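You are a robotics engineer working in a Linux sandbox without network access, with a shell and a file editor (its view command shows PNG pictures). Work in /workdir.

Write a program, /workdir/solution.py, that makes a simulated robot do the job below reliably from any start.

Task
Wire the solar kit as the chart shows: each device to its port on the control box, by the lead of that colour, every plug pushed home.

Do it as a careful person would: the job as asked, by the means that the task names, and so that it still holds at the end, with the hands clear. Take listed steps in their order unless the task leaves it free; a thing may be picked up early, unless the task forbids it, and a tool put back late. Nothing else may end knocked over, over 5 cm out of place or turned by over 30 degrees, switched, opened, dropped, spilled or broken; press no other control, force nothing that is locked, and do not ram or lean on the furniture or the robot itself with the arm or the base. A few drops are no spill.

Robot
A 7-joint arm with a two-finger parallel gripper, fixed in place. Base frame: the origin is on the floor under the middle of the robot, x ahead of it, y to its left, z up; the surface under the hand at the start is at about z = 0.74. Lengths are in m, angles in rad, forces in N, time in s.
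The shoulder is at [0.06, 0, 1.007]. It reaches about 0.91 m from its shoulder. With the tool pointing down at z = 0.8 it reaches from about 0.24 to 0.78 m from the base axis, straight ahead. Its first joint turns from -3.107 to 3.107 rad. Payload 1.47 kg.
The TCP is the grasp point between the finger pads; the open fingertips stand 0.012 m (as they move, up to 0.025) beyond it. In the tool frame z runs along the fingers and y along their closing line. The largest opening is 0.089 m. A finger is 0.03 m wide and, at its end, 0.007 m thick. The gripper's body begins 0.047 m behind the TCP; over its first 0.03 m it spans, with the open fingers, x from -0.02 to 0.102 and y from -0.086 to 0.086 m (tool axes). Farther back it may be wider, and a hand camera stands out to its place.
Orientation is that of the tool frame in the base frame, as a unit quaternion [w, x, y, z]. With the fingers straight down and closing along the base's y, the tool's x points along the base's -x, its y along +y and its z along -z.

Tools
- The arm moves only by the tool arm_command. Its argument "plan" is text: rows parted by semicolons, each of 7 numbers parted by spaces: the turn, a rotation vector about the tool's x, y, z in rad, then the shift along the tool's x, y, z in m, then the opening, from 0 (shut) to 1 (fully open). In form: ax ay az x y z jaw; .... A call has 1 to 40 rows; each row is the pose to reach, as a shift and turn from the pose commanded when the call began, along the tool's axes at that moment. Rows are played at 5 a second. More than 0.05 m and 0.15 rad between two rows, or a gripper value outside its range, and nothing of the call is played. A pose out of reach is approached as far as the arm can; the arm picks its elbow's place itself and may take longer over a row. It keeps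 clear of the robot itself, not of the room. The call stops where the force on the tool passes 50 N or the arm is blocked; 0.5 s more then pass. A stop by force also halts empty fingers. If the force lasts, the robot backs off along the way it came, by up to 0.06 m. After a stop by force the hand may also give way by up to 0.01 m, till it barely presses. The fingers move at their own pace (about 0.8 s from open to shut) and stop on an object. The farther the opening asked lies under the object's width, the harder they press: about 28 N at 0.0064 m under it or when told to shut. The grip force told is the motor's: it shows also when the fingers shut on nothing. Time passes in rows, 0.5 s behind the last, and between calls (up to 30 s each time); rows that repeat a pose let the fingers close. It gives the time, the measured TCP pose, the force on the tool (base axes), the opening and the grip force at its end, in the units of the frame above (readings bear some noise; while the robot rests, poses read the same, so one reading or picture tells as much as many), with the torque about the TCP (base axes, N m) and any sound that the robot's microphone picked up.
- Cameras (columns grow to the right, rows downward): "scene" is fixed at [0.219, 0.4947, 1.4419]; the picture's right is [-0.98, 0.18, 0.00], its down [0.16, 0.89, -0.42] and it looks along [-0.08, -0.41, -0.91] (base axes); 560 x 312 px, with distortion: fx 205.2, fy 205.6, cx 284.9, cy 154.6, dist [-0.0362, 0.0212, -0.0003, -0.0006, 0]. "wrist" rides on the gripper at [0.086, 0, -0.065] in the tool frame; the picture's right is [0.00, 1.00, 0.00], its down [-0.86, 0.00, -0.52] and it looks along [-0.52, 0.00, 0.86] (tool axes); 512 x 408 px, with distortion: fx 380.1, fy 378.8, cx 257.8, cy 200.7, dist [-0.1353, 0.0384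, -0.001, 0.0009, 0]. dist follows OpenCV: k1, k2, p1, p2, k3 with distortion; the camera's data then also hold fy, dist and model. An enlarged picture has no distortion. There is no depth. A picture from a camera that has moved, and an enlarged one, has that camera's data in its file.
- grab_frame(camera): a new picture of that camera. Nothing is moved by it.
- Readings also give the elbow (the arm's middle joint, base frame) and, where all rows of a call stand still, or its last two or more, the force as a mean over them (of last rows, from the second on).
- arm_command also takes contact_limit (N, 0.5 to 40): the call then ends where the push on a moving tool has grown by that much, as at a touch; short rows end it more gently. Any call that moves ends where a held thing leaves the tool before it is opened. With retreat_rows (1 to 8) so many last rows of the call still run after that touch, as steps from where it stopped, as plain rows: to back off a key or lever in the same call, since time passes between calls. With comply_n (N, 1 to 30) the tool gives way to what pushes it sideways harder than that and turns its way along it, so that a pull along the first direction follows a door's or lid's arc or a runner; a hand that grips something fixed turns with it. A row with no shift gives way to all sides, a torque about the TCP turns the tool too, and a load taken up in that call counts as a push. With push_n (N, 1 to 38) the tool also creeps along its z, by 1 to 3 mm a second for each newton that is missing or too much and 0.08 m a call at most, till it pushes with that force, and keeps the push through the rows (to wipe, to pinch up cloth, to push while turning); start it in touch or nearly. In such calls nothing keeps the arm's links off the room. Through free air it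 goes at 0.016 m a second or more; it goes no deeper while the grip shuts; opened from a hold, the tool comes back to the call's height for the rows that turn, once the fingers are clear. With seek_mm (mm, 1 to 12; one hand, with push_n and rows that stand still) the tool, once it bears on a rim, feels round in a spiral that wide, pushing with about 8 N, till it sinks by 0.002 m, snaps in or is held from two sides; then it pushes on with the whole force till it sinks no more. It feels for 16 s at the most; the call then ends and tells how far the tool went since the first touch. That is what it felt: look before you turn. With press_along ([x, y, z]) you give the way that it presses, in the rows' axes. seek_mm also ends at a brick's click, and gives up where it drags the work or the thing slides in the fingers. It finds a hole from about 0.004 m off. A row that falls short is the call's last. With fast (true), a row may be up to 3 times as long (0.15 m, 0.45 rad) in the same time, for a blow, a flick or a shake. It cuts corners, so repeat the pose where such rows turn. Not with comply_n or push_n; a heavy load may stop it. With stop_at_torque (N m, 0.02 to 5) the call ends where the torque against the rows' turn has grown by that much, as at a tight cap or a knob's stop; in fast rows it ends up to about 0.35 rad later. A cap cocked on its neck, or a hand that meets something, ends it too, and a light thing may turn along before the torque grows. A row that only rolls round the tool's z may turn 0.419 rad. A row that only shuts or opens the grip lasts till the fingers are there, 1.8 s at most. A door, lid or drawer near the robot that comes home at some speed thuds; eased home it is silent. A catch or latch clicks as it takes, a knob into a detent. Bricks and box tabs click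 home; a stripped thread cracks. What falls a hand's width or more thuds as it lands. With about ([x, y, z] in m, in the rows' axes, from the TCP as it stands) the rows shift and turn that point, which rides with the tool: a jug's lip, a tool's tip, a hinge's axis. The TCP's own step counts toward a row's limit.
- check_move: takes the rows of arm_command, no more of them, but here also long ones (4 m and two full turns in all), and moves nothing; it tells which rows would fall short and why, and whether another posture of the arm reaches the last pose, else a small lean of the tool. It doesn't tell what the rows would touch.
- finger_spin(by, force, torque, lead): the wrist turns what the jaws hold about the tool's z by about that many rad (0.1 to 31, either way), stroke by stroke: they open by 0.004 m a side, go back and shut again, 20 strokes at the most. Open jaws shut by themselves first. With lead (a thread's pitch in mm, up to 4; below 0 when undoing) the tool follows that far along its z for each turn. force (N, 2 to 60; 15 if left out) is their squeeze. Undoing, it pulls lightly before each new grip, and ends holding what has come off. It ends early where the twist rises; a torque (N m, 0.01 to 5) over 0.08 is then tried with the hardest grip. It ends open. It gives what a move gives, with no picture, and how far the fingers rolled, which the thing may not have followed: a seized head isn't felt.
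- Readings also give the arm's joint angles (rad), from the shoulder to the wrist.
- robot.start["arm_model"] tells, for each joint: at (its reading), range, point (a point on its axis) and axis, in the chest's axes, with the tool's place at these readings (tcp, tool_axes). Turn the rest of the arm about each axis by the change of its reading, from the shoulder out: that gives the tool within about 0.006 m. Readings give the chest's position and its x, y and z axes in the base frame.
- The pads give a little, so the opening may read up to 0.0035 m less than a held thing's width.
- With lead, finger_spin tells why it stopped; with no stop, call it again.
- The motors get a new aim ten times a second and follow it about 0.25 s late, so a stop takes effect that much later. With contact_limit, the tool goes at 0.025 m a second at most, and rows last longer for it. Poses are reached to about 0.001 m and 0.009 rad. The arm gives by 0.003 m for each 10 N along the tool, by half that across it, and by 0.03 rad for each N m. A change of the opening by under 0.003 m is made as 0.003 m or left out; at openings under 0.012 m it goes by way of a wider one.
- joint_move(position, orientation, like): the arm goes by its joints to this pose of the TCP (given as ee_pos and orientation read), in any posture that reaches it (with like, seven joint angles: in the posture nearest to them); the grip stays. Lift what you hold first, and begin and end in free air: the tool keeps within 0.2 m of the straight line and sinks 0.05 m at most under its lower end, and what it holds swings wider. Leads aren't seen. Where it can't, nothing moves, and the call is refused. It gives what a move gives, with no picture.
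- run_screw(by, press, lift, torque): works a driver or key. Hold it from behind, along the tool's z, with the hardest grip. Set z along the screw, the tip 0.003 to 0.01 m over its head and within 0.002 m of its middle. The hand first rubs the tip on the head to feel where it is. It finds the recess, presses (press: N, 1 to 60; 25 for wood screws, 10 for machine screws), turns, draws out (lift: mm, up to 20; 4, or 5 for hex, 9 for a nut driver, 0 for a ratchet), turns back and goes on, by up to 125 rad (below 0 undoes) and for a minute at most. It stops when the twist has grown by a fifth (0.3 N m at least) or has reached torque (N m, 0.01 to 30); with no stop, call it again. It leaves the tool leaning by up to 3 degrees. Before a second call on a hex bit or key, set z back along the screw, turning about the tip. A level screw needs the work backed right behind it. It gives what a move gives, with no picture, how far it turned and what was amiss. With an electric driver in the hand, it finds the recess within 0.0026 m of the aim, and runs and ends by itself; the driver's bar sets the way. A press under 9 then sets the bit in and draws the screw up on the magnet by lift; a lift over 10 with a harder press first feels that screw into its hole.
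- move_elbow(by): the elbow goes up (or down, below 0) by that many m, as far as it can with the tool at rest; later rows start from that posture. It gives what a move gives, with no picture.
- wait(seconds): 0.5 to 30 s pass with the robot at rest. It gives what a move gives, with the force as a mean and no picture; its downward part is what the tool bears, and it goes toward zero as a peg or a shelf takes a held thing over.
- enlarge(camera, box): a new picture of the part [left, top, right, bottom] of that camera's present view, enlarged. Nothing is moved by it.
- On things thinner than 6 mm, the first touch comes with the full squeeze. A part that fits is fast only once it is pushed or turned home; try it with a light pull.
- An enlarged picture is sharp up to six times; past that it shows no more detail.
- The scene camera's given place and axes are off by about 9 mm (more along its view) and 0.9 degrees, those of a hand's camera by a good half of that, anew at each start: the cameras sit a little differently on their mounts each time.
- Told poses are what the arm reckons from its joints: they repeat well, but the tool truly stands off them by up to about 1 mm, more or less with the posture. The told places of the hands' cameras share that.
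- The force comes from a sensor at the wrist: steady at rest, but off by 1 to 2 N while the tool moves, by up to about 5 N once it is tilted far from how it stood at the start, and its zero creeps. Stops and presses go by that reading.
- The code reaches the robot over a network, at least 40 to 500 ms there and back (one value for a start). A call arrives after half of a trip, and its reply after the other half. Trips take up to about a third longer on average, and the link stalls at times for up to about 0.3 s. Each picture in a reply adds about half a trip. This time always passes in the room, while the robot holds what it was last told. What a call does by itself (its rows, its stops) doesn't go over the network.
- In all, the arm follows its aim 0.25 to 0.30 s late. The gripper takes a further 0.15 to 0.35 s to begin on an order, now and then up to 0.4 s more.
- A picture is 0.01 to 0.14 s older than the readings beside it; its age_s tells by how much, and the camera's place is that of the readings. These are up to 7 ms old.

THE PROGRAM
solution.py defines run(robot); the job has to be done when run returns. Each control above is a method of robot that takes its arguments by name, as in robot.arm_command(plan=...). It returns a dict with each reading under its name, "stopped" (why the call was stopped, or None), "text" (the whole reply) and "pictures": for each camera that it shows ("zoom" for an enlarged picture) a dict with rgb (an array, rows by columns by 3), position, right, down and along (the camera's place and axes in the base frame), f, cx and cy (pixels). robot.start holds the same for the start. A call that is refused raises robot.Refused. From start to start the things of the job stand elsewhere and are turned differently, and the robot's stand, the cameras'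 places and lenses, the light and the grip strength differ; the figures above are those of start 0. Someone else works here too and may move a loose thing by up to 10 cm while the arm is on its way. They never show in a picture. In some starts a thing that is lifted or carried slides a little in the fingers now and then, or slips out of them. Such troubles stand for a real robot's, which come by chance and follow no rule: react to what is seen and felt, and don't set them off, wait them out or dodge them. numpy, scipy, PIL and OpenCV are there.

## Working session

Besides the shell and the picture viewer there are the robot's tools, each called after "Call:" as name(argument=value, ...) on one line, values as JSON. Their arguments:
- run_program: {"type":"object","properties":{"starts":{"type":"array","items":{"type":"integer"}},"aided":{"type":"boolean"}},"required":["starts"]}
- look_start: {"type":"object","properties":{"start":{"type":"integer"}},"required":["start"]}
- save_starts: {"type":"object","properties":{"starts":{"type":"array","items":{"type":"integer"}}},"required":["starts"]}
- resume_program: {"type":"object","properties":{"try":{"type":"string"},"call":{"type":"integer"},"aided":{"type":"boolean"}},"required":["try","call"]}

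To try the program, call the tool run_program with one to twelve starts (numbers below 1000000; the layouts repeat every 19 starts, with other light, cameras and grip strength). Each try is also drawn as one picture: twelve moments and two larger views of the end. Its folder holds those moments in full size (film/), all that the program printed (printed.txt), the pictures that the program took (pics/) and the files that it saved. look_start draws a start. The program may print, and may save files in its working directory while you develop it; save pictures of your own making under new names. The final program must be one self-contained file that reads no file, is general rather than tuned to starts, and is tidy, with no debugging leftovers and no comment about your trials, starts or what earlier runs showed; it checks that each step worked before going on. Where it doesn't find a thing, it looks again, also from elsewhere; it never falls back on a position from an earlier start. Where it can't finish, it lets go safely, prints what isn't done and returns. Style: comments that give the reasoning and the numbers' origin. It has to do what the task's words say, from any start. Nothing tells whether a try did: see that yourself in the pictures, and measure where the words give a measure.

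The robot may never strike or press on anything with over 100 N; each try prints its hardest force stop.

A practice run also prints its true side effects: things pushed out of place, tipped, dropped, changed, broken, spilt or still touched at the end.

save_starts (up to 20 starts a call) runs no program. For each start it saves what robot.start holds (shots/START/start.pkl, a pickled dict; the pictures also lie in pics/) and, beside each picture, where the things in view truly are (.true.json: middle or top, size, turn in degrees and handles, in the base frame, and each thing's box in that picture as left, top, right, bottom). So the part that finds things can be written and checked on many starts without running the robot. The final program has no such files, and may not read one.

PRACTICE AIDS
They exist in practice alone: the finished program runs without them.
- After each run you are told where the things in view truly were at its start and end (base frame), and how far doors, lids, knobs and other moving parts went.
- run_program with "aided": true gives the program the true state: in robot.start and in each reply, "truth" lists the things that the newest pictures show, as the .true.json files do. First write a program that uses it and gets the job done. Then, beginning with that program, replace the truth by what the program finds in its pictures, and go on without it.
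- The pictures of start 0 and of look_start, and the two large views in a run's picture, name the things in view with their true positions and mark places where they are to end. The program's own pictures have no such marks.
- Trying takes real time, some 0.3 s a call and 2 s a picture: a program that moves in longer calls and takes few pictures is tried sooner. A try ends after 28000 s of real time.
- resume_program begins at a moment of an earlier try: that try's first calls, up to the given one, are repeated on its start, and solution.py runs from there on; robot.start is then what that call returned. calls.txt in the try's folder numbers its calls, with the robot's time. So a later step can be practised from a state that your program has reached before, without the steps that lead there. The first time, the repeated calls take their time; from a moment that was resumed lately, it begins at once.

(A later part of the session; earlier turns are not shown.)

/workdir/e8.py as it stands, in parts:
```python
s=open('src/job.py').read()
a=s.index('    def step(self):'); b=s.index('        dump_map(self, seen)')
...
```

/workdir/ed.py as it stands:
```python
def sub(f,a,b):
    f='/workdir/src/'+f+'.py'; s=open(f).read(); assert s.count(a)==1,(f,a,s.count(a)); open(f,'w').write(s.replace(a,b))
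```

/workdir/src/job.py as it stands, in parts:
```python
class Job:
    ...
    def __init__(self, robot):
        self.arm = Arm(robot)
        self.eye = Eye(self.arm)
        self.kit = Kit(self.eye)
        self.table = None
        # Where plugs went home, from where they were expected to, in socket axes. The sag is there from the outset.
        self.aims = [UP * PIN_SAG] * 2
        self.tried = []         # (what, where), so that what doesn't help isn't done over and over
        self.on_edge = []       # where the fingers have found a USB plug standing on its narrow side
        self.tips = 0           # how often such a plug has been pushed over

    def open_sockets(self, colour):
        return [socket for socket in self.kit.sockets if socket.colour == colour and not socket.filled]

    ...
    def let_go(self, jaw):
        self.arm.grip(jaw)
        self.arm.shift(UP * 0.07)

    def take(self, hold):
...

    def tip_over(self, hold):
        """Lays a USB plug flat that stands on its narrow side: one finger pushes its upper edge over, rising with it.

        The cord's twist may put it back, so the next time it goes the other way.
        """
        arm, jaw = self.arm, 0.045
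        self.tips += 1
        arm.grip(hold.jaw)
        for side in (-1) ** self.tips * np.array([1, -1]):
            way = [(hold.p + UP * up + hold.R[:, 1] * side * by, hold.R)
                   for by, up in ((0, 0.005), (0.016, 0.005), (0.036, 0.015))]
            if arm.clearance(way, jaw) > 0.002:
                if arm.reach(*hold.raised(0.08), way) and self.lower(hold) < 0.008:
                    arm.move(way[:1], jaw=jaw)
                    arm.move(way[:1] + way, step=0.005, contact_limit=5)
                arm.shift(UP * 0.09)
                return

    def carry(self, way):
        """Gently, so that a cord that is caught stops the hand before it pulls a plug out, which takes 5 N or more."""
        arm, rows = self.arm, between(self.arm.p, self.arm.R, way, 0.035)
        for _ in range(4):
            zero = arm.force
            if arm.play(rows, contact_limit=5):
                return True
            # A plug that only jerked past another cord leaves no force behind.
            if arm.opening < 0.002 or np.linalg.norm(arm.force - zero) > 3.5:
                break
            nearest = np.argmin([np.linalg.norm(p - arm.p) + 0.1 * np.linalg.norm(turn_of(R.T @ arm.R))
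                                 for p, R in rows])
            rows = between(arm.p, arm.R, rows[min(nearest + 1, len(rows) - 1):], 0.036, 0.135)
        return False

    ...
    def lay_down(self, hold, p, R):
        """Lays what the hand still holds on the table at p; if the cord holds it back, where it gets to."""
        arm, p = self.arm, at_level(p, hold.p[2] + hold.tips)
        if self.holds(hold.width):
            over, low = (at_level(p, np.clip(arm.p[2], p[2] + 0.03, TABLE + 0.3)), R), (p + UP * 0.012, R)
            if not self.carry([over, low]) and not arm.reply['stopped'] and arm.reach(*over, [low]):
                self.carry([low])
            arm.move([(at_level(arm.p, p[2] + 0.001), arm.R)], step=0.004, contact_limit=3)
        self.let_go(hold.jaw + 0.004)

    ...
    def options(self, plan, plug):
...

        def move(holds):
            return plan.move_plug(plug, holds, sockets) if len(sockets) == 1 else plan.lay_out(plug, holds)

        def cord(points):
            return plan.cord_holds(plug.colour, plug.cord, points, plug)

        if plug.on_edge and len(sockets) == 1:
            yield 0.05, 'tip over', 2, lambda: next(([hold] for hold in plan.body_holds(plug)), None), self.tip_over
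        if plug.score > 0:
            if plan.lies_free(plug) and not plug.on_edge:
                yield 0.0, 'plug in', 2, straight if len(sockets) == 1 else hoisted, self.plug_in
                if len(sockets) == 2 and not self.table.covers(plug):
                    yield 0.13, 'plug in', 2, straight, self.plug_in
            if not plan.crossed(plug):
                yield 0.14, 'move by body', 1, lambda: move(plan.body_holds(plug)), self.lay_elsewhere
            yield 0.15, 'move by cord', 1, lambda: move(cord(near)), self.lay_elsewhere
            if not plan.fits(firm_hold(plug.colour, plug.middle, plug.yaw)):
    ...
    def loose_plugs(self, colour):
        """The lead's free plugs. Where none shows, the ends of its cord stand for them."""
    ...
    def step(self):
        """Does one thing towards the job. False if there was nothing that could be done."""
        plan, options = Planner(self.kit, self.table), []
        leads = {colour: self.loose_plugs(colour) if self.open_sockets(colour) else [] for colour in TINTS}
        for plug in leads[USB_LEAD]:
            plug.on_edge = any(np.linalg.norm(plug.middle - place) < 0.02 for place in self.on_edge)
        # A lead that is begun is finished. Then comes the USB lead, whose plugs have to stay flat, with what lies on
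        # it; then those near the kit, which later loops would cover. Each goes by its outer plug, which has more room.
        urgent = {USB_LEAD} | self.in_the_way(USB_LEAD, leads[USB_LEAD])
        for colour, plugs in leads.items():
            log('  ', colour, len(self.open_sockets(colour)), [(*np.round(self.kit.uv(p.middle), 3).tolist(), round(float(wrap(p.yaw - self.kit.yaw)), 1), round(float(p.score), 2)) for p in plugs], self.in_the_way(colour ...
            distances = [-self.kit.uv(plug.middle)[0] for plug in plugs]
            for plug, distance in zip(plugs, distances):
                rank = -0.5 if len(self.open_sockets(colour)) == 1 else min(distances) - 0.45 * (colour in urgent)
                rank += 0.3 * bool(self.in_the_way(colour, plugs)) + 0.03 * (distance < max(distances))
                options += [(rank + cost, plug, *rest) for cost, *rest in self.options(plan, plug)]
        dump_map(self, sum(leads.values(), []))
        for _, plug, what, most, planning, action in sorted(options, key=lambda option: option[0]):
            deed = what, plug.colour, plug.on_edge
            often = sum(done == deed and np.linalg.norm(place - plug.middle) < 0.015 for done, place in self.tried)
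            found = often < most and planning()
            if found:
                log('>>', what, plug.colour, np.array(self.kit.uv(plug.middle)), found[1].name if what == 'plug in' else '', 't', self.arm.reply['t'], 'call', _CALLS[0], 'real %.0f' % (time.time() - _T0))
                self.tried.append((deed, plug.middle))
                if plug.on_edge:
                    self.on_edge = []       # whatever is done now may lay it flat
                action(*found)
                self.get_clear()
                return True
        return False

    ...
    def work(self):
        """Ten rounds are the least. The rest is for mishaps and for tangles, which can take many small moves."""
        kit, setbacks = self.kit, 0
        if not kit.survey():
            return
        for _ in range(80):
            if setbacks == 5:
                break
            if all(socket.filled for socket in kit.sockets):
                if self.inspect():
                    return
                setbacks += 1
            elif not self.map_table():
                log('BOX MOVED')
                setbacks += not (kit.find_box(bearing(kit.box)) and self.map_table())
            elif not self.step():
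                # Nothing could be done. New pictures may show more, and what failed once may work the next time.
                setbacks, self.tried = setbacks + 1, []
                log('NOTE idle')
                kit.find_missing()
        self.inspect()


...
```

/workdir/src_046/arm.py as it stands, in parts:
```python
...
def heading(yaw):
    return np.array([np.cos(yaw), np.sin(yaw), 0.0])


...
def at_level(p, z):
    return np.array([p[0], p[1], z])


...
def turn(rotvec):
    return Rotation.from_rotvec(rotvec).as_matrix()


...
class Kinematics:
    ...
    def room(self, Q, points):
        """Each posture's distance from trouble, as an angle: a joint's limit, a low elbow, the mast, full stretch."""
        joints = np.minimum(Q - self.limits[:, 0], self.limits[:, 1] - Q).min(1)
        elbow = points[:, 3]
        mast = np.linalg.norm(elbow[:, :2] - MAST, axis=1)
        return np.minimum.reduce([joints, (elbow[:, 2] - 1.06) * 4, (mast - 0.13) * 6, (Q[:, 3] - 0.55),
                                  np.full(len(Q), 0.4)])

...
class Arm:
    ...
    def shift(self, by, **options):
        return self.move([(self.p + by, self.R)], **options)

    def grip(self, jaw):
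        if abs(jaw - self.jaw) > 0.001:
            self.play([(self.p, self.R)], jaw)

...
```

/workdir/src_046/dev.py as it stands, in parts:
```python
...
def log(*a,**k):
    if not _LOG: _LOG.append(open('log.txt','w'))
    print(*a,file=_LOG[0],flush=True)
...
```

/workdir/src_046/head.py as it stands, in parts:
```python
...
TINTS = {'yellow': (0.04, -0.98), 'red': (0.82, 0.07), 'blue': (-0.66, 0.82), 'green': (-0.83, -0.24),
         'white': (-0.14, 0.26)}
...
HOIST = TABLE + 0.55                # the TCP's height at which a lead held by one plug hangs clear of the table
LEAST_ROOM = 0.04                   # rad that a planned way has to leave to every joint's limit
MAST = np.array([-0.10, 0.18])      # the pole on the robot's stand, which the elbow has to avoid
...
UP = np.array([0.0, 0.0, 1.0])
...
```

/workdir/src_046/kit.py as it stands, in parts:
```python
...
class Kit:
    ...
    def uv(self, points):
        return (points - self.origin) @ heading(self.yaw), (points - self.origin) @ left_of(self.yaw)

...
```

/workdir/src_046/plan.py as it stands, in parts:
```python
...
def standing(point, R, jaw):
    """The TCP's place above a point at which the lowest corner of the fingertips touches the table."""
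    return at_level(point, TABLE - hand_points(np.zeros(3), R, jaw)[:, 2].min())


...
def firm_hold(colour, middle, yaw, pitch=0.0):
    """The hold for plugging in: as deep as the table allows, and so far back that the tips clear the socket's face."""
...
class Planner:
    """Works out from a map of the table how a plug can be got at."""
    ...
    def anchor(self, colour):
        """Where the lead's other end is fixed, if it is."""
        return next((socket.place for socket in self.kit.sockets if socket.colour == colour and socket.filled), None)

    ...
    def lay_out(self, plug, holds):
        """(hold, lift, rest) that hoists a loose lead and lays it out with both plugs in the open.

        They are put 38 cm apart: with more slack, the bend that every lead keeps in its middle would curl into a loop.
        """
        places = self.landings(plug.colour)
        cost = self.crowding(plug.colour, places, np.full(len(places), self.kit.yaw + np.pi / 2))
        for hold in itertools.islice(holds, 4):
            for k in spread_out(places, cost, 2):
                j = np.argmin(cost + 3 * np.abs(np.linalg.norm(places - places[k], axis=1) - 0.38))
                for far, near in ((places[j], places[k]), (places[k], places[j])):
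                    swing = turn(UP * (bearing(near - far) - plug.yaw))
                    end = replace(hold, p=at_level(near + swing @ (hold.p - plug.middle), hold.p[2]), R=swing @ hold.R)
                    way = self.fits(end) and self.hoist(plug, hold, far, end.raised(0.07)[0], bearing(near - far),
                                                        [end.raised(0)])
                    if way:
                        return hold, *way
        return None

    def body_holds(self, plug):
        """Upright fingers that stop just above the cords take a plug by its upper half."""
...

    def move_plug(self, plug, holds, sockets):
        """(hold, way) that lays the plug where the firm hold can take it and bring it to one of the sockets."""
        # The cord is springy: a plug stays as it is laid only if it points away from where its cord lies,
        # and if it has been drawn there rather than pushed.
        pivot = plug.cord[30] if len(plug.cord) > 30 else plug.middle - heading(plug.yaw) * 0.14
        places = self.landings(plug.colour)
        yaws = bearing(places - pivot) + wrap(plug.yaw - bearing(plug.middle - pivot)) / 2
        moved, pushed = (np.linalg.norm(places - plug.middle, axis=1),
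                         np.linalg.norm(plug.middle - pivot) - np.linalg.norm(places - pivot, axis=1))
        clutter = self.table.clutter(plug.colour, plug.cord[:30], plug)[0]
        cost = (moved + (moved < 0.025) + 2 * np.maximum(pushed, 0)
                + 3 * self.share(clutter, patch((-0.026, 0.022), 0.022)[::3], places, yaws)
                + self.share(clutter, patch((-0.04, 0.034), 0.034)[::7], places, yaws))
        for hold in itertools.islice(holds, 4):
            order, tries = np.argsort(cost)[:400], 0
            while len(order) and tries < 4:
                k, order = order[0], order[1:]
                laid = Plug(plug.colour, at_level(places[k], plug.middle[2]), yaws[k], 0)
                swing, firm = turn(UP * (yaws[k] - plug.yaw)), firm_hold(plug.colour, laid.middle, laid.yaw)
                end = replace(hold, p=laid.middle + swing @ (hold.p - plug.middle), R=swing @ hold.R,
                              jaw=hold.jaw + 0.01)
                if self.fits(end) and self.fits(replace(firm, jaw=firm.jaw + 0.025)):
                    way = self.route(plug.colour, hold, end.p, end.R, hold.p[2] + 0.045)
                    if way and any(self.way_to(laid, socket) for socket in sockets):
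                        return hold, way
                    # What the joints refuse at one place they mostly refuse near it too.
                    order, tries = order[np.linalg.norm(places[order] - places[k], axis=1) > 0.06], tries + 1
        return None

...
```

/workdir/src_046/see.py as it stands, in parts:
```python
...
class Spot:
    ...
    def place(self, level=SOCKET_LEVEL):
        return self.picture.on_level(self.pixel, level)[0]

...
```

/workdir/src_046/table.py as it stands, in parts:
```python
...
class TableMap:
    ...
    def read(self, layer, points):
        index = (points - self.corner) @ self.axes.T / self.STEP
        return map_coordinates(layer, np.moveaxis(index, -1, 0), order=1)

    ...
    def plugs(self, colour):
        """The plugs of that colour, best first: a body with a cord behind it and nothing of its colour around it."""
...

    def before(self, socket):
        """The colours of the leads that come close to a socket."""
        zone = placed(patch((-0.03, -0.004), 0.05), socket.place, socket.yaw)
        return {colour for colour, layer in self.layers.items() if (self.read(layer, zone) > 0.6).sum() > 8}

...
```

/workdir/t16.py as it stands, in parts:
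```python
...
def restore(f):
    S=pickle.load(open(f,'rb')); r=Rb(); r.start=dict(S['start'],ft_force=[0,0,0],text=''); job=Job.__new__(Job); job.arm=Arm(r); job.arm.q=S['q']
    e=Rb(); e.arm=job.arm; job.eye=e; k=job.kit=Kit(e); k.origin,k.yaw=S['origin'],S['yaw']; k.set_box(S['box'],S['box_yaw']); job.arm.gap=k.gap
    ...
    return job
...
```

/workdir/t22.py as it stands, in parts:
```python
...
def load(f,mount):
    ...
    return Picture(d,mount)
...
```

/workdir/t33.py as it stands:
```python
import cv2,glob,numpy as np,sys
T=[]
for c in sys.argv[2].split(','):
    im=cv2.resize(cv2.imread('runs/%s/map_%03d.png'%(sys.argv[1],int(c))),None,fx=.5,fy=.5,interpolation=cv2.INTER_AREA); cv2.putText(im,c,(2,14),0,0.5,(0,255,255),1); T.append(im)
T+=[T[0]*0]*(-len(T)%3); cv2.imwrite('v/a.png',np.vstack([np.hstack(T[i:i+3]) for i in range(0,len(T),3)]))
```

```bash
cd /workdir && cat > e11.py <<'EOF'
from ed import sub
import re
# wound pairs
sub('table','''    def before(self, socket):
''','''    def runs_under(self, plugs, colour):
        """Whether the cord of these plugs runs under the lead of that colour at more than one place."""
        cord = np.array([point for plug in plugs for point in np.linspace(plug.cord[:-1], plug.cord[1:], 4).reshape(-1, 3)])
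        under = cord[(self.read(self.layers[plugs[0].colour], cord) < 0.3) & (self.read(self.layers[colour], cord) > 0.6)]
        return len(under) > 0 and np.linalg.norm(np.ptp(under, axis=0)) > 0.025

    def before(self, socket):
''')
sub('job','''        self.tips = 0           # how often such a plug has been pushed over
''','''        self.roll = ROLL        # which way such a plug is rolled next
        self.wound = set()      # the colours of leads that were seen wound round each other
''')
s=open('src/job.py').read(); a=s.index('    def tip_over'); b=s.index('    def carry'); open('src/job.py','w').write(s[:a]+s[b:])
sub('head','''LEAST_ROOM =''','''ROLL = 0.75                         # rad; a USB plug on its narrow side tips over at 0.57
LEAST_ROOM =''')
sub('job','''        self.arm.grip(jaw)
        self.arm.shift(UP * 0.07)
''','''        """Opens and leaves along the fingers at first, in case the plug leans on one."""
        arm = self.arm
        arm.grip(jaw)
        out = arm.p - arm.R[:, 2] * 0.025
        arm.move([(out, arm.R), (out + UP * 0.045, arm.R)])
''')
sub('job','''        arm, p = self.arm, at_level(p, hold.p[2] + hold.tips)
''','''        arm, p = self.arm, at_level(p, max(hold.p[2] + hold.tips, standing(p, R, hold.jaw + 0.004)[2]))
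''')
sub('job','''            yield 0.05, 'tip over', 2, lambda: next(([hold] for hold in plan.body_holds(plug)), None), self.tip_over
''','''            yield 0.05, 'roll over', 2, lambda: rolled(self.roll) or rolled(-self.roll), self.lay_elsewhere
''')
sub('job','''        def cord(points):
''','''        def rolled(by):
            return plan.move_plug(plug, plan.body_holds(plug), sockets, by)

        def cord(points):
''')
sub('job','''                if plug.on_edge:
                    self.on_edge = []       # whatever is done now may lay it flat
''','''                if plug.on_edge:
                    # Whatever is done now may lay it flat. If its cord puts it back, the other way may do.
                    self.on_edge, self.roll = [], -self.roll
''')
sub('job','''        # A lead that is begun is finished.''','''        for a, b in itertools.combinations(filter(leads.get, leads), 2):
            if self.table.runs_under(leads[a], b) and self.table.runs_under(leads[b], a):
                log('NOTE wound', a, b)
                self.wound |= {a, b}
        # A lead that is begun is finished.''')
sub('job','''which has more room.
''','''which has more room.
        # Of two leads wound round each other, one would rise with the other. They wait till loops hold it down.
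''')
sub('job','''                rank = -0.5 if len(self.open_sockets(colour)) == 1 else min(distances) - 0.45 * (colour in urgent)
''','''                rank = (-0.5 if len(self.open_sockets(colour)) == 1 else
                        min(distances) - 0.45 * (colour in urgent) + WAIT * (colour in self.wound))
''')
sub('plan','''    def move_plug(self, plug, holds, sockets):
        """(hold, way) that lays the plug where the firm hold can take it and bring it to one of the sockets."""
''','''    def move_plug(self, plug, holds, sockets, roll=0.0):
        """(hold, way) that lays the plug where the firm hold can take it and bring it to one of the sockets.

        A plug that is rolled over is also drawn well out: a slack cord can arch, and that would set it on edge again.
        """
''')
sub('plan','''        for hold in itertools.islice(holds, 4):
            order, tries''','''        if roll:
            cost -= 3 * np.linalg.norm(places - self.anchor(plug.colour), axis=1)
        for hold in itertools.islice(holds, 4):
            order, tries''')
sub('plan','''                swing, firm = turn(UP * (yaws[k] - plug.yaw)), firm_hold(plug.colour, laid.middle, laid.yaw)
''','''                swing = turn(heading(yaws[k]) * roll) @ turn(UP * (yaws[k] - plug.yaw))
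                firm = firm_hold(plug.colour, laid.middle, laid.yaw)
''')
EOF
python3 e11.py && cat src/dev.py build.sh && cat > t42.py <<'EOF'
import glob,os
from t16 import *
for d in sorted(glob.glob('runs/0[34]*_start*'),key=lambda d:int(d.split('start')[1])%19):
    out=[]
    fs=sorted(glob.glob(d+'/state_*.pkl'))
    for f in fs[:(9 if d[-2:] in('59','40') else 2)]:
        try: job=restore(f)
        except Exception as e: continue
        leads={c:job.loose_plugs(c) if job.open_sockets(c) else [] for c in TINTS}
        out.append([a[0]+b[0] for a,b in itertools.combinations(filter(leads.get,leads),2) if job.table.runs_under(leads[a],b) and job.table.runs_under(leads[b],a)])
    if any(out): print(int(d.split('start')[1])%19,d[5:],out)
EOF
python3 t42.py
```

```text
import pickle, time
np.set_printoptions(precision=4,suppress=True,linewidth=170)
_LOG=[]
def log(*a,**k):
    if not _LOG: _LOG.append(open('log.txt','w'))
    print(*a,file=_LOG[0],flush=True)
_T0=time.time(); _CALLS=[0]; _TIMES={}
class counted:
    def __init__(s,r): s._r=r
    def __getattr__(s,k):
        v=getattr(s._r,k)
        if k in('start','Refused'): return v
        def f(**a):
            _CALLS[0]+=1; t=time.time(); T=_TIMES.setdefault(k+('+cl' if 'contact_limit' in a else ''),[0,0])
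            try: r=v(**a)
            finally: T[0]+=1; T[1]+=time.time()-t
            if 'heard' in r['text']: log('      HEARD',r['text'].split('heard')[1].split('\n')[0],_CALLS[0])
            return r
        return f
def dump_map(job,ranked):
    M=job.table; COL={'yellow':(255,220,0),'red':(255,40,40),'blue':(60,100,255),'green':(0,220,60),'white':(255,255,255)}
    im=np.clip(sum(M.layers[k][...,None]*np.array(COL[k]) for k in COL)*0.8+40*~np.isfinite(M.range)[...,None],0,255).astype(np.uint8)
    px=lambda P:tuple(int(x) for x in ((P-M.corner)@M.axes.T/M.STEP)[::-1])
    for p in ranked: cv2.arrowedLine(im,px(p.middle),px(p.middle+heading(p.yaw)*0.035),(255,0,255),2)
    cv2.imwrite('map_%03d.png'%_CALLS[0],im[::-1,::-1,::-1])
    k=job.kit; pickle.dump(dict(layers={c:cv2.imencode('.png',np.uint8(v*255))[1] for c,v in M.layers.items()},wood=M.wood,origin=k.origin,yaw=k.yaw,box=k.box,box_yaw=k.box_yaw,mount=job.eye.mount,q=job.arm.q,tried=job.tried,
        sockets=[(s.place,s.yaw,s.filled) for s in k.sockets],start={a:job.arm.robot.start[a] for a in ('arm_model','chest position','chest axes','ee_pos','orientation','joint angles','opening')}),open('state_%03d.pkl'%_CALLS[0],'wb'))
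def peek(job,name):
    pic=job.arm.robot.enlarge(camera='scene',box=[300,60,560,260])['pictures']['zoom']['rgb']; cv2.imwrite('peek_%03d_%s.png'%(_CALLS[0],name),pic[:,:,::-1])
def probe(job,name,colour):
    if 'truth' not in job.arm.robot.start: return
    r=job.arm.robot.grab_frame(camera='wrist'); a=job.arm
    T=[t for t in r.get('truth',[]) if t['name']==colour+' plug']
    if not T: return
    t=min(T,key=lambda t:np.linalg.norm(t['centre']-a.p)); h=firm_hold(colour,np.array([0,0,TABLE+plug_height(colour)/2]),0.0)
    nominal=a.p+a.R@h.R.T@(np.array([0,0,TABLE+plug_height(colour)/2])-h.p); yaw=bearing(-a.R[:,0])
    log('    PROBE',name,np.round((t['centre']-nominal)@turn(UP*yaw)*1e3,1),'yaw',round((t['yaw']-np.degrees(yaw))%180-90),'tilt',t['tilt'],'z',t['foot_top_z'])
cd /workdir; cat src/head.py src/dev.py src/arm.py src/see.py src/table.py src/kit.py "$@" > solution.py; python3 -c "import ast;ast.parse(open('solution.py').read())"
2 030_start40 [['rw'], ['rw'], ['rw'], ['rw'], ['rw'], ['rw'], ['rw'], ['rw'], []]
2 041_start59 [['rw'], ['rw'], ['rw'], ['rw'], ['rw'], ['rw'], ['rw'], [], []]
16 039_start35 [[], ['rw']]
```

```bash
cd /workdir && python3 - <<'EOF'
from ed import sub
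sub('table',"cord = np.array([point for plug in plugs for point in np.linspace(plug.cord[:-1], plug.cord[1:], 4).reshape(-1, 3)])",
 "cord = np.vstack([np.linspace(plug.cord[:-1], plug.cord[1:], 4).reshape(-1, 3) for plug in plugs])")
sub('table',"""        under = cord[(self.read(self.layers[plugs[0].colour], cord) < 0.3) & (self.read(self.layers[colour], cord) > 0.6)]
""","""        hidden = cord[self.read(self.layers[plugs[0].colour], cord) < 0.3]
        under = hidden[self.read(self.layers[colour], hidden) > 0.6]
""")
sub('dev',"    def __init__(s,r): s._r=r\n","    def __init__(s,r):\n        global WAIT\n        s._r=r; WAIT=0.8*(int(round(r.start['pictures']['wrist']['f']*10))%2); log('WAIT',WAIT)\n")
EOF
sh build.sh src/plan.py src/job.py && cat > t43.py <<'EOF'
# offline: plan a roll-over on a stored state with a half-done white lead
from t16 import *
for f in ('runs/041_start59/state_270.pkl','runs/044_start43/state_068.pkl','runs/044_start45/'+sorted(x for x in __import__('os').listdir('runs/044_start45') if x.startswith('state'))[1]):
    job=restore(f); plan=Planner(job.kit,job.table)
    if len(job.open_sockets('white'))!=1: print('skip'); continue
    p=job.loose_plugs('white')[0]; p.on_edge=True
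    for roll in (ROLL,-ROLL):
        t=time.time(); r=plan.move_plug(p,plan.body_holds(p),job.open_sockets('white'),roll)
        print(f,np.array(job.kit.uv(p.middle)),roll,r and (np.array(job.kit.uv(r[1][-1][0])),r[1][-1][0][2],r[1][-1][1][:,2]),'%.1f s'%(time.time()-t))
EOF
python3 t43.py
```

```text
runs/041_start59/state_270.pkl [-0.1629 -0.2995] 0.75 (array([-0.2513, -0.353 ]), np.float64(0.7597679329430395), array([ 0.6632,  0.1576, -0.7317])) 0.4 s
runs/041_start59/state_270.pkl [-0.1629 -0.2995] -0.75 (array([-0.2287, -0.367 ]), np.float64(0.7597679329430395), array([-0.6632, -0.1576, -0.7317])) 0.4 s
runs/044_start43/state_068.pkl [-0.1325 -0.2968] 0.75 (array([-0.1833, -0.3599]), np.float64(0.7597679329430395), array([ 0.4878,  0.4761, -0.7317])) 0.5 s
runs/044_start43/state_068.pkl [-0.1325 -0.2968] -0.75 (array([-0.2031,  0.2378]), np.float64(0.7597679329430395), array([ 0.3982,  0.5532, -0.7317])) 0.6 s
runs/044_start45/state_070.pkl [-0.124  -0.3531] 0.75 (array([-0.1132, -0.3619]), np.float64(0.7597679329430395), array([ 0.6751,  0.0941, -0.7317])) 0.5 s
runs/044_start45/state_070.pkl [-0.124  -0.3531] -0.75 (array([-0.2319, -0.3105]), np.float64(0.7597679329430395), array([-0.4171,  0.5391, -0.7317])) 0.4 s
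```

Call:
save_starts(starts=[116,135,154,173,192,211,230,249])

```text
shots/116: start.pkl, pics/000_scene.true.json, pics/000_wrist.true.json
shots/135: start.pkl, pics/000_scene.true.json, pics/000_wrist.true.json
shots/154: start.pkl, pics/000_scene.true.json, pics/000_wrist.true.json
shots/173: start.pkl, pics/000_scene.true.json, pics/000_wrist.true.json
shots/192: start.pkl, pics/000_scene.true.json, pics/000_wrist.true.json
shots/211: start.pkl, pics/000_scene.true.json, pics/000_wrist.true.json
shots/230: start.pkl, pics/000_scene.true.json, pics/000_wrist.true.json
shots/249: start.pkl, pics/000_scene.true.json, pics/000_wrist.true.json
```

```bash
cd /workdir && python3 - <<'EOF'
from ed import sub
sub('plan',"cost -= 3 * np.linalg.norm(places - self.anchor(plug.colour), axis=1)","cost += 3 * np.maximum(0.33 - np.linalg.norm(places - self.anchor(plug.colour), axis=1), 0)")
import pickle
for s in (116,135,154,173,192,211,230,249):
    d=pickle.load(open(f'shots/{s}/start.pkl','rb')); f=d['pictures']['wrist']['f']; print(s,f,int(round(f*10))%2, d['pictures']['wrist']['rgb'].mean().round(1), d['pictures']['wrist']['position'])
EOF
sh build.sh src/plan.py src/job.py; python3 t43.py
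```

```text
116 380.1 1 66.4 [0.2799 0.2972 1.1522]
135 380.1 1 71.0 [0.036  0.3795 1.0952]
154 380.1 1 93.3 [-0.0532  0.4605  1.1813]
173 380.1 1 70.8 [0.3222 0.2918 1.1104]
192 380.1 1 83.7 [0.0214 0.4988 1.124 ]
211 380.1 1 70.0 [0.2553 0.4095 1.1966]
230 380.1 1 76.9 [0.1743 0.3115 1.1177]
249 380.1 1 79.9 [-0.0164  0.415   1.1317]
runs/041_start59/state_270.pkl [-0.1629 -0.2995] 0.75 (array([-0.2121, -0.3445]), np.float64(0.7597679329430395), array([ 0.6379,  0.2403, -0.7317])) 0.3 s
runs/041_start59/state_270.pkl [-0.1629 -0.2995] -0.75 (array([-0.1879, -0.3555]), np.float64(0.7597679329430395), array([-0.6379, -0.2403, -0.7317])) 0.3 s
runs/044_start43/state_068.pkl [-0.1325 -0.2968] 0.75 (array([-0.1833, -0.3599]), np.float64(0.7597679329430395), array([ 0.4878,  0.4761, -0.7317])) 0.4 s
runs/044_start43/state_068.pkl [-0.1325 -0.2968] -0.75 None 1.8 s
runs/044_start45/state_070.pkl [-0.124  -0.3531] 0.75 (array([-0.1132, -0.3619]), np.float64(0.7597679329430395), array([ 0.6751,  0.0941, -0.7317])) 0.4 s
runs/044_start45/state_070.pkl [-0.124  -0.3531] -0.75 (array([-0.1474, -0.3341]), np.float64(0.7597679329430395), array([-0.648 ,  0.2115, -0.7317])) 0.4 s
```

```bash
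cd /workdir && python3 - <<'EOF'
from ed import sub
sub('dev',"0.8*(int(round(r.start['pictures']['wrist']['f']*10))%2)","0.8*(r.start['pictures']['wrist']['position'][0]>0.15)")
EOF
sh build.sh src/plan.py src/job.py; sed -i 's/for _ in range(80):/for _ in range(36):/' solution.py; python3 -c "import solution"
```

```text
(no output)
```

Call:
run_program(starts=[116,135,154,173,192,211])

```text
start 116: the program ran to its end; ended at 2204 s after 1040 calls; force stops 0; side effects: none; picture: runs/048_start116/film.png
truly, at the start (base frame, m): yellow lead middle [0.224, 0.468, 0.742]; yellow plug middle [0.307, 0.356, 0.746], turned -134.0 degrees; yellow plug middle [0.338, 0.389, 0.746], turned -134.0 degrees; red lead middle [0.499, 0.171, 0.744]; red plug middle [0.361, 0.168, 0.746], turned 81.0 degrees; red plug middle [0.363, 0.19, 0.746], turned 93.0 degrees; blue lead middle [0.074, 0.46, 0.742]; blue plug middle [0.158, 0.348, 0.746], turned -134.0 degrees; blue plug middle [0.189, 0.381, 0.746], turned -134.0 degrees; green lead middle [0.281, 0.55, 0.742]; green plug middle [0.352, 0.43, 0.746], turned -140.0 degrees; green plug middle [0.386, 0.459, 0.746], turned -140.0 degrees; white lead middle [0.477, 0.231, 0.744]; white plug middle [0.39, 0.335, 0.745], turned 32.0 degrees; white plug middle [0.425, 0.363, 0.745], turned 29.0 degrees; control box middle [0.488, 0.504, 0.793], turned -58.0 degrees
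truly, at the end (base frame, m): yellow lead middle [0.225, 0.516, 0.752]; yellow plug middle [0.386, 0.529, 0.776], turned -57.0 degrees; yellow plug middle [0.227, 0.679, 0.776], turned 135.0 degrees; red lead middle [0.249, 0.509, 0.762]; red plug middle [0.311, 0.594, 0.777], turned 134.0 degrees; red plug middle [0.407, 0.497, 0.776], turned 124.0 degrees; blue lead middle [0.397, 0.318, 0.759]; blue plug middle [0.551, 0.353, 0.775], turned -46.0 degrees; blue plug middle [0.429, 0.465, 0.776], turned -57.0 degrees; green lead middle [0.46, 0.274, 0.755]; green plug middle [0.449, 0.433, 0.776], turned -56.0 degrees; green plug middle [0.629, 0.275, 0.775], turned -74.0 degrees; white lead middle [0.543, 0.25, 0.772]; white plug middle [0.471, 0.401, 0.776], turned -53.0 degrees; white plug middle [0.722, 0.184, 0.776], turned -45.0 degrees

start 135: the program ran to its end; ended at 2134 s after 760 calls; force stops 0; side effects: none; picture: runs/048_start135/film.png
truly, at the start (base frame, m): yellow lead middle [0.224, 0.468, 0.742]; yellow plug middle [0.307, 0.356, 0.746], turned -134.0 degrees; yellow plug middle [0.338, 0.389, 0.746], turned -134.0 degrees; red lead middle [0.499, 0.171, 0.744]; red plug middle [0.361, 0.168, 0.746], turned 81.0 degrees; red plug middle [0.363, 0.19, 0.746], turned 93.0 degrees; blue lead middle [0.074, 0.46, 0.742]; blue plug middle [0.158, 0.348, 0.746], turned -134.0 degrees; blue plug middle [0.189, 0.381, 0.746], turned -134.0 degrees; green lead middle [0.281, 0.55, 0.742]; green plug middle [0.352, 0.43, 0.746], turned -140.0 degrees; green plug middle [0.386, 0.459, 0.746], turned -140.0 degrees; white lead middle [0.477, 0.231, 0.744]; white plug middle [0.39, 0.335, 0.745], turned 32.0 degrees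; white plug middle [0.425, 0.363, 0.745], turned 29.0 degrees
truly, at the end (base frame, m): yellow lead middle [0.221, 0.465, 0.742]; yellow plug middle [0.299, 0.348, 0.747], turned -136.0 degrees; yellow plug middle [0.338, 0.389, 0.747], turned -133.0 degrees; red lead middle [0.361, 0.438, 0.767]; red plug middle [0.311, 0.594, 0.776], turned -45.0 degrees; red plug middle [0.408, 0.498, 0.775], turned 104.0 degrees; blue lead middle [0.381, 0.313, 0.758]; blue plug middle [0.429, 0.466, 0.777], turned -57.0 degrees; blue plug middle [0.522, 0.206, 0.747], turned -126.0 degrees; green lead middle [0.281, 0.55, 0.742]; green plug middle [0.341, 0.421, 0.747], turned -149.0 degrees; green plug middle [0.386, 0.459, 0.746], turned -140.0 degrees; white lead middle [0.326, 0.384, 0.765]; white plug middle [0.469, 0.403, 0.775], turned -61.0 degrees; white plug middle [0.24, 0.527, 0.75], turned -40.0 degrees; control box middle [0.488, 0.504, 0.793], turned -58.0 degrees
Not done: the yellow lead is not in the SOLAR port.
Not done: the green lead is not in the FAN port.
Not done: the yellow lead is not in the solar panel.
Not done: the blue lead is not in the tube lamp.
Not done: the green lead is not in the desk fan.
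Not done: the white lead is not in the radio.

start 154: the program ran to its end; ended at 1334 s after 641 calls; force stops 0; side effects: none; picture: runs/048_start154/film.png
truly, at the start (base frame, m): yellow lead middle [0.224, 0.468, 0.742]; yellow plug middle [0.307, 0.356, 0.746], turned -134.0 degrees; yellow plug middle [0.338, 0.389, 0.746], turned -134.0 degrees; red lead middle [0.499, 0.171, 0.744]; red plug middle [0.361, 0.168, 0.746], turned 81.0 degrees; red plug middle [0.363, 0.19, 0.746], turned 93.0 degrees; blue lead middle [0.074, 0.46, 0.742]; blue plug middle [0.158, 0.348, 0.746], turned -134.0 degrees; blue plug middle [0.189, 0.381, 0.746], turned -134.0 degrees; green lead middle [0.281, 0.55, 0.742]; green plug middle [0.352, 0.43, 0.746], turned -140.0 degrees; green plug middle [0.386, 0.459, 0.746], turned -140.0 degrees; white lead middle [0.477, 0.231, 0.744]; white plug middle [0.39, 0.335, 0.745], turned 32.0 degrees; white plug middle [0.425, 0.363, 0.745], turned 29.0 degrees
truly, at the end (base frame, m): yellow lead middle [0.226, 0.517, 0.753]; yellow plug middle [0.389, 0.531, 0.776], turned -58.0 degrees; yellow plug middle [0.227, 0.678, 0.776], turned 137.0 degrees; red lead middle [0.328, 0.459, 0.763]; red plug middle [0.409, 0.498, 0.776], turned -56.0 degrees; red plug middle [0.311, 0.594, 0.777], turned -54.0 degrees; blue lead middle [0.401, 0.322, 0.76]; blue plug middle [0.43, 0.466, 0.776], turned -57.0 degrees; blue plug middle [0.552, 0.353, 0.776], turned 137.0 degrees; green lead middle [0.462, 0.27, 0.756]; green plug middle [0.45, 0.434, 0.776], turned -57.0 degrees; white lead middle [0.526, 0.223, 0.77]; white plug middle [0.47, 0.402, 0.775], turned -57.0 degrees; white plug middle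 [0.72, 0.184, 0.776], turned 131.0 degrees

start 173: the program ran to its end; ended at 1951 s after 721 calls; force stops 0; side effects: none; picture: runs/048_start173/film.png
truly, at the start (base frame, m): yellow lead middle [0.224, 0.468, 0.742]; yellow plug middle [0.307, 0.356, 0.746], turned -134.0 degrees; yellow plug middle [0.338, 0.389, 0.746], turned -134.0 degrees; red lead middle [0.499, 0.171, 0.744]; red plug middle [0.361, 0.168, 0.746], turned 81.0 degrees; red plug middle [0.363, 0.19, 0.746], turned 93.0 degrees; blue lead middle [0.074, 0.46, 0.742]; blue plug middle [0.158, 0.348, 0.746], turned -134.0 degrees; blue plug middle [0.189, 0.381, 0.746], turned -134.0 degrees; green lead middle [0.281, 0.55, 0.742]; green plug middle [0.352, 0.43, 0.746], turned -140.0 degrees; green plug middle [0.386, 0.459, 0.746], turned -140.0 degrees; white lead middle [0.477, 0.231, 0.744]; white plug middle [0.39, 0.335, 0.745], turned 32.0 degrees; white plug middle [0.425, 0.363, 0.745], turned 29.0 degrees; control box middle [0.488, 0.504, 0.793], turned -58.0 degrees
truly, at the end (base frame, m): yellow lead middle [0.225, 0.517, 0.753]; yellow plug middle [0.388, 0.527, 0.776], turned -57.0 degrees; yellow plug middle [0.226, 0.679, 0.776], turned 135.0 degrees; red lead middle [0.322, 0.443, 0.759]; red plug middle [0.409, 0.496, 0.776], turned -61.0 degrees; red plug middle [0.312, 0.593, 0.777], turned -51.0 degrees; blue lead middle [0.407, 0.31, 0.769]; blue plug middle [0.551, 0.353, 0.776], turned -45.0 degrees; blue plug middle [0.431, 0.463, 0.775], turned -55.0 degrees; green lead middle [0.466, 0.275, 0.759]; green plug middle [0.452, 0.432, 0.776], turned -56.0 degrees; green plug middle [0.629, 0.276, 0.776], turned 134.0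 degrees; white lead middle [0.54, 0.26, 0.769]; white plug middle [0.473, 0.399, 0.777], turned -52.0 degrees; white plug middle [0.722, 0.184, 0.776], turned 136.0 degrees

start 192: the program ran to its end; ended at 1319 s after 576 calls; force stops 0; side effects: none; picture: runs/048_start192/film.png
truly, at the start (base frame, m): yellow lead middle [0.224, 0.468, 0.742]; yellow plug middle [0.307, 0.356, 0.746], turned -134.0 degrees; yellow plug middle [0.338, 0.389, 0.746], turned -134.0 degrees; red lead middle [0.499, 0.171, 0.744]; red plug middle [0.361, 0.168, 0.746], turned 81.0 degrees; red plug middle [0.363, 0.19, 0.746], turned 93.0 degrees; blue lead middle [0.074, 0.46, 0.742]; blue plug middle [0.158, 0.348, 0.746], turned -134.0 degrees; blue plug middle [0.189, 0.381, 0.746], turned -134.0 degrees; green lead middle [0.281, 0.55, 0.742]; green plug middle [0.352, 0.43, 0.746], turned -140.0 degrees; green plug middle [0.386, 0.459, 0.746], turned -140.0 degrees; white lead middle [0.477, 0.231, 0.744]; white plug middle [0.39, 0.335, 0.745], turned 32.0 degrees; white plug middle [0.425, 0.363, 0.745], turned 29.0 degrees
truly, at the end (base frame, m): yellow lead middle [0.221, 0.519, 0.753]; yellow plug middle [0.389, 0.531, 0.776], turned -58.0 degrees; yellow plug middle [0.226, 0.677, 0.776], turned 138.0 degrees; red lead middle [0.318, 0.457, 0.759]; red plug middle [0.311, 0.593, 0.776], turned -38.0 degrees; red plug middle [0.409, 0.498, 0.777], turned -59.0 degrees; blue lead middle [0.412, 0.331, 0.763]; blue plug middle [0.43, 0.466, 0.775], turned -56.0 degrees; blue plug middle [0.552, 0.354, 0.776], turned -46.0 degrees; green lead middle [0.472, 0.292, 0.767]; green plug middle [0.45, 0.435, 0.776], turned -58.0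 degrees; green plug middle [0.629, 0.276, 0.776], turned -44.0 degrees; white lead middle [0.528, 0.226, 0.787]; white plug middle [0.47, 0.4, 0.776], turned -53.0 degrees; white plug middle [0.72, 0.184, 0.777], turned 131.0 degrees

start 211: the program ran to its end; ended at 1882 s after 816 calls; force stops 0; side effects: none; picture: runs/048_start211/film.png
truly, at the start (base frame, m): yellow lead middle [0.224, 0.468, 0.742]; yellow plug middle [0.307, 0.356, 0.746], turned -134.0 degrees; yellow plug middle [0.338, 0.389, 0.746], turned -134.0 degrees; red lead middle [0.499, 0.171, 0.744]; red plug middle [0.361, 0.168, 0.746], turned 81.0 degrees; red plug middle [0.363, 0.19, 0.746], turned 93.0 degrees; blue lead middle [0.074, 0.46, 0.742]; blue plug middle [0.158, 0.348, 0.746], turned -134.0 degrees; blue plug middle [0.189, 0.381, 0.746], turned -134.0 degrees; green lead middle [0.281, 0.55, 0.742]; green plug middle [0.352, 0.43, 0.746], turned -140.0 degrees; green plug middle [0.386, 0.459, 0.746], turned -140.0 degrees; white lead middle [0.477, 0.231, 0.744]; white plug middle [0.39, 0.335, 0.745], turned 32.0 degrees; white plug middle [0.425, 0.363, 0.745], turned 29.0 degrees; control box middle [0.488, 0.504, 0.793], turned -58.0 degrees
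truly, at the end (base frame, m): yellow lead middle [0.228, 0.517, 0.752]; yellow plug middle [0.392, 0.529, 0.776], turned -55.0 degrees; yellow plug middle [0.227, 0.679, 0.776], turned 135.0 degrees; red lead middle [0.327, 0.485, 0.761]; red plug middle [0.413, 0.497, 0.776], turned 126.0 degrees; red plug middle [0.312, 0.593, 0.776], turned 138.0 degrees; blue lead middle [0.403, 0.319, 0.755]; blue plug middle [0.551, 0.353, 0.775], turned -45.0 degrees; blue plug middle [0.436, 0.467, 0.776], turned -54.0 degrees; green lead middle [0.462, 0.269, 0.754]; green plug middle [0.459, 0.436, 0.776], turned -54.0 degrees; green plug middle [0.629, 0.276, 0.775], turned 135.0 degrees; white lead middle [0.538, 0.226, 0.761]; white plug middle [0.481, 0.404, 0.776], turned -51.0 degrees
```

```bash
cd /workdir && cp solution_046.py solution.py && cat sm.py | head -30; python3 sm.py 048_start{116,173,211,135,154,192} | cut -c1-1500
```

```text
import sys,re
# one line per action
for r in sys.argv[1:]:
    print('==',r); out=[]; cur=None
    for l in open(f'/workdir/runs/{r}/log.txt'):
        if l.startswith('>>'):
            m=re.match(r'>> (.*?) (yellow|red|blue|green|white) \[\s*(\S+)\s+(\S+)\s*\] (.*?) ?t \S+ call (\d+)',l)
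            out.append('%s %s %s(%.0f,%.0f)%s:'%(m[6],m[1].replace('move by ','').replace('plug in','IN'),m[2][0],float(m[3])*100,float(m[4])*100,m[5].replace(' port','').replace(' lamp','').replace('solar ','').replace('desk ','')))
        elif not out and 'REFUSED' not in l and not l.startswith(('END','DOUBT')): continue
        elif 'insert' in l: out[-1]+=' '+l.split()[1]+(' F%.0f'%F)
        elif re.match(r'\s+\[.*\] \[',l):
            f=-float(l.split('[')[2].split()[0]); F=f if abs(f)<1 else max(F,f) if 'F' in dir() else f
        elif 'REFUSED' in l: out=out or ['']; out[-1]+=' REF'
        elif l.startswith(('DOUBT','BOX','NOTE')): out=out or ['']; out[-1]+=' '+l.strip()
        elif 'opening' in l:
            o=float(l.split()[1])
            if not(0.0115<o<0.0145 or 0.016<o<0.0185 or 0.003<o<0.005): out[-1]+=' op%.1f'%(o*1e3)
        elif 'lowered' in l:
            h=float(l.split()[1])
            if h>0.0025 and not('body' in out[-1] and h<0.006): out[-1]+=' low%.1f'%(h*1e3)
        elif 'mismatch' in l and float(l.split('mismatch')[1].split()[0])>0.45: out[-1]+=' mis'
        elif 'stop:' in l and not re.search(r'row \d+: the force on the tool changed.*\[\s*\S+\s+\S+\s+0\.00[0-5]',l): out[-1]+=' STOP('+('force' if 'force' in l else l.split('stop:')[1][:45].strip())+')'
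        elif 'HEARD' in l and 'snap' not in l: out[-1]+=' '+l.split(':')[1].strip()
        elif l.startswith('check'):
            v=l.split()[-1]
            if v=='None' or abs(float(v))>0.0015: out[-1]+=' | '+l.strip()[:30]
        elif l.startswith(('END','TIMES')): out.append(l.strip())
    print('\n'.join(out) if len(sys.argv)<3 else '; '.join(o for o in out if not o.startswith('TIMES')))
== 048_start116
28 IN g(-10,4)FAN: home F12 NOTE wound red white; 65 body g(-21,-28): NOTE wound red white; 83 IN g(-24,-30)fan: home F20 NOTE wound red white; 118 IN y(-19,1)SOLAR: home F10 NOTE wound red white; 155 IN y(-14,30)panel: home F19 NOTE wound red white; 195 IN b(-25,12)LAMP 2: thud 203 STOP(stopped in row 5: the held thing left the to) NOTE wound red white; 213 IN b(-23,12)LAMP 2: home F25; 255 body b(-19,-29): low6.1 NOTE wound red white; 274 IN b(-23,-29)tube: home F9 NOTE wound red white; 307 cord w(-10,-6):; 330 IN w(-15,33)USB: op10.8; 348 body w(-15,33): op10.8; 370 IN w(-18,2)USB: op10.8; 387 body w(-18,2): op11.2; 408 IN w(-17,-25)USB: op20.0; 425 IN w(-17,-25)USB: op20.0; 443 IN w(-13,6)USB: low5.4 stuck F27 missed F14 missed F14 missed F14 missed F14 missed F12 missed F15 missed F16 missed F18 missed F14 missed F16 missed F16 missed F14 STOP(force); 766 IN w(-10,-40)USB: home F12; 805 body w(-8,-27): STOP(force) low13.7; 820 drag w(-8,-27): op2.4; 839 drag w(-12,-19): op2.8; 858 cord w(-13,-5): op2.8; 877 IN w(-19,-8)radio: home F16; 914 drag r(-13,-10):; 933 IN r(-15,1)LAMP 1: home F14; 971 body r(-17,24):; 990 IN r(-20,25)round: home F8 | check radio -0.002622986482832 | check desk fan 0.0026045646464 | check tube lamp 0.001606034391 | check USB port -0.003473569596; END [] real 3289
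== 048_start173
27 IN g(-10,4)FAN: home F9 NOTE wound red white; 64 body g(-20,-31): NOTE wound red white; 82 IN g(-21,-34)fan: home F14 NOTE wound red white; 118 IN y(-19,1)SOLAR: home F12 NOTE wound red white; 155 IN y(-14,30)panel: home F10 NOTE wound red white; 193 IN b(-25,12)LAMP 2: home F15 NOTE wound red white; 232 body b(-20,-31): NOTE wound red white; 250 IN b(-23,-29)tube: home F12 NOTE wound red white; 285 cord w(-10,-7):; 308 IN w(-19,33)USB: op10.9; 326 body w(-19,33): op11.2; 348 IN w(-19,-31)USB: home F16; 388 body w(-6,-29): low7.9 op11.2; 405 drag w(-16,-14): STOP(force) low3.9; 420 drag w(-10,-5): op2.6; 440 rake w(-1,-31):; 457 IN w(-4,-41)radio: home F26; 501 IN r(-19,-9)LAMP 1: low4.7 STOP(stopped in row 5: the held thing left the to); 518 IN r(-20,-9)LAMP 1: low5.7 STOP(force); 537 body r(-19,-8): STOP(force) STOP(force) STOP(force) STOP(force) STOP(force) STOP(force); 560 cord r(-21,-7): op2.9 STOP(force) STOP(force) STOP(force) STOP(force) STOP(force); 583 cord r(-19,-7): op2.9 STOP(force); 606 IN r(-17,-36)LAMP 1: home F15; 646 body r(-17,22):; 665 IN r(-19,25)round: home F18 | check radio -0.003383381379755 | check USB port -0.003289856501 | check SOLAR port 0.00157050429; END [] real 2915
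== 048_start211
29 IN g(-10,3)FAN: home F8; 66 IN g(-23,-35)fan: home F19 NOTE wound red white; 102 IN y(-19,1)SOLAR: home F14 NOTE wound red white; 142 IN y(-15,30)panel: home F18 NOTE wound red white; 183 IN b(-25,11)LAMP 2: home F29 NOTE wound red white; 240 body b(-20,-30): NOTE wound red white; 258 IN b(-24,-28)tube: home F9 NOTE wound red white; 292 cord w(-10,-7):; 315 IN w(-18,33)USB: low4.3 stuck F15 home F18; 388 drag w(-12,-9): op2.4; 408 drag w(-16,-16): op2.8; 428 rake w(-8,-2): STOP(force) low7.7 STOP(None [ 0.0601  0.0567 -0.1923] [ 1.1 -0.1 -0); 442 rake w(-8,-2): STOP(force) low5.1 STOP(None [ 0.0185  0.0183 -0.1365] [ 1.2 -0.4 -0); 458 cord w(-13,1): op2.8; 478 IN w(-27,-22)USB: op11.2; 495 roll over w(-27,-22): low4.9 op11.2; 513 IN w(-24,-21)USB: op11.2; 530 roll over w(-24,-21): low4.9 op11.2; 548 IN w(-25,-19)USB: DOUBT USB port STOP(None [ 0.0002  0.0006 -0.0287] [ 1.1 -0.9 -0); 572 cord w(-9,-5): op2.8; 592 IN w(-19,-8)USB: home F12; 628 cord r(-11,-8): STOP(force) low3.8; 643 drag r(-13,-9):; 663 cord r(-20,-16): op2.8; 685 IN r(-22,7)LAMP 1: home F8; 723 drag r(-13,28): op2.8; 743 drag r(-17,20): op2.8; 762 IN r(-22,13)round: home F13 | check radio -0.002320707596136 | check desk fan 0.0032061257695 | check tube lamp 0.002333253121 | check USB port -0.003195850385 | check FAN port -0.001741318705; END [] real 2743
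== 048_start135
28 IN w(-14,-6)USB: home F11 NOTE wound red white; 67 IN w(-14,-27)radio: low4.9 op11.2 NOTE wound red white; 84 roll over w(-14,-27): low4.9 op11.2; 103 IN w(-16,-34)radio: low5.7 op11.2; 120 roll over w(-16,-34): low5.0 op11.2; 139 body w(-22,-33): op11.2; 154 roll over w(-22,-33): low4.4 op11.2; 172 IN w(-21,-35)radio: mis low4.6 op11.2; 188 roll over w(-21,-35): low4.6 op11.2; 207 IN w(-23,-34)radio: op10.7; 224 roll over w(-23,-34): low4.1 op11.2; 242 IN w(-20,-35)radio: low4.3 op11.2; 259 roll over w(-20,-35): low3.8 op10.7; 278 IN w(-23,-34)radio: low4.8 op10.7; 294 body w(-23,-34): op11.2; 312 body w(-20,-35): op11.2; 328 body w(-20,-35): op11.2; 347 IN w(-18,-35)radio: low4.8 op11.2; 364 roll over w(-18,-35): low4.4 op11.2; 383 cord w(-20,-35): op2.7; 402 cord w(-21,-35): op2.7; 421 IN r(-26,-32)LAMP 1: home F9; 457 IN r(-16,16)round: home F17; 493 IN w(-11,9)radio: low5.2 STOP(force) STOP(force) STOP(force); 516 IN w(-11,10)radio: low5.5 op11.2; 533 roll over w(-11,10): low5.1 op11.2; 552 IN w(-11,22)radio: op11.2; 570 roll over w(-12,22): low4.6 op11.2; 589 IN w(-23,22)radio: op19.2 STOP(force); 609 body w(-24,20):; 627 IN w(-22,22)radio: STOP(force) STOP(force) STOP(force); 650 IN w(-22,16)radio: op11.2; 667 roll over w(-22,16): low4.8 op11.2; 685 body w(-10,19): op11.2; 701 roll over w(-10,18): low4.7 op10.7; 720 IN b(-30,11)LAMP 2: home F8; END ['SOLAR port', 'FAN port', 'solar panel', 'tube lamp', 'desk fan', 'radio'] real 2604
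== 048_start154
28 IN w(-14,-6)USB: home F10; 67 IN w(-14,-29)radio: op11.3 NOTE wound red white; 85 roll over w(-14,-29): low4.2 op11.3; 104 IN w(-16,-34)radio: op11.3; 122 roll over w(-16,-34): low4.5 op10.8; 141 IN w(-22,-32)radio: home F21; 185 IN g(-10,3)FAN: home F10; 223 IN g(-14,-35)fan: home F18; 262 IN y(-19,1)SOLAR: home F13; 302 IN y(-15,30)panel: home F10; 338 IN r(-29,-27)LAMP 1: STOP(force) STOP(force); 358 IN r(-9,-41)LAMP 1: low3.7 STOP(force) home F9; 395 drag r(-3,32): STOP(force) low3.0; 410 drag r(-3,32):; 430 IN r(-6,25)round: home F15; 470 IN b(-30,11)LAMP 2: missed F15 missed F14 missed F14 home F25; 565 cord b(-12,-33): op2.9; 585 IN b(-10,-30)tube: home F25 | check LAMP 1 port 0.0016195227 | check SOLAR port 0.00222376878 | check solar panel 0.0018884933; END [] real 1974
== 048_start192
28 IN w(-14,-6)USB: home F10 NOTE wound red white; 67 body w(-7,-29): op10.9 NOTE wound red white; 83 roll over w(-7,-29): low4.8 op11.2; 102 IN w(-15,-34)radio: low5.0 op11.2; 119 roll over w(-15,-34): low4.3 op11.2; 138 IN w(-21,-33)radio: home F12; 174 IN y(-19,1)SOLAR: home F8; 211 IN y(-15,30)panel: home F18; 249 IN b(-30,12)LAMP 2: home F12; 287 IN b(-26,-17)tube: home F26; 326 IN r(-28,-29)LAMP 1: STOP(force); 346 IN g(-10,4)FAN: home F12; 384 cord g(-13,-31): op2.9; 404 IN g(-9,-30)fan: home F12; 440 IN r(-28,-29)LAMP 1: STOP(force); 460 IN r(-30,-30)LAMP 1: low2.7 STOP(force) STOP(force) home F14; 501 cord r(-11,29):; 522 IN r(-14,31)round: home F11 | check radio -0.004588237027504 | check solar panel 0.0033330887; END [] real 2049
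```

```bash
cd /workdir && python3 t33.py 048_start116 307,330,370,408,443,805 && cp v/a.png v/b.png && python3 t33.py 048_start173 308,348,388,457,501,606 && cp v/a.png v/c.png && python3 t33.py 048_start135 139,172,242,421,493,720 && python3 -c "
import cv2,numpy as np; cv2.imwrite('v/a.png',np.vstack([cv2.imread('v/%s.png'%k) for k in 'bca']))"
```

```text
(no output)
```

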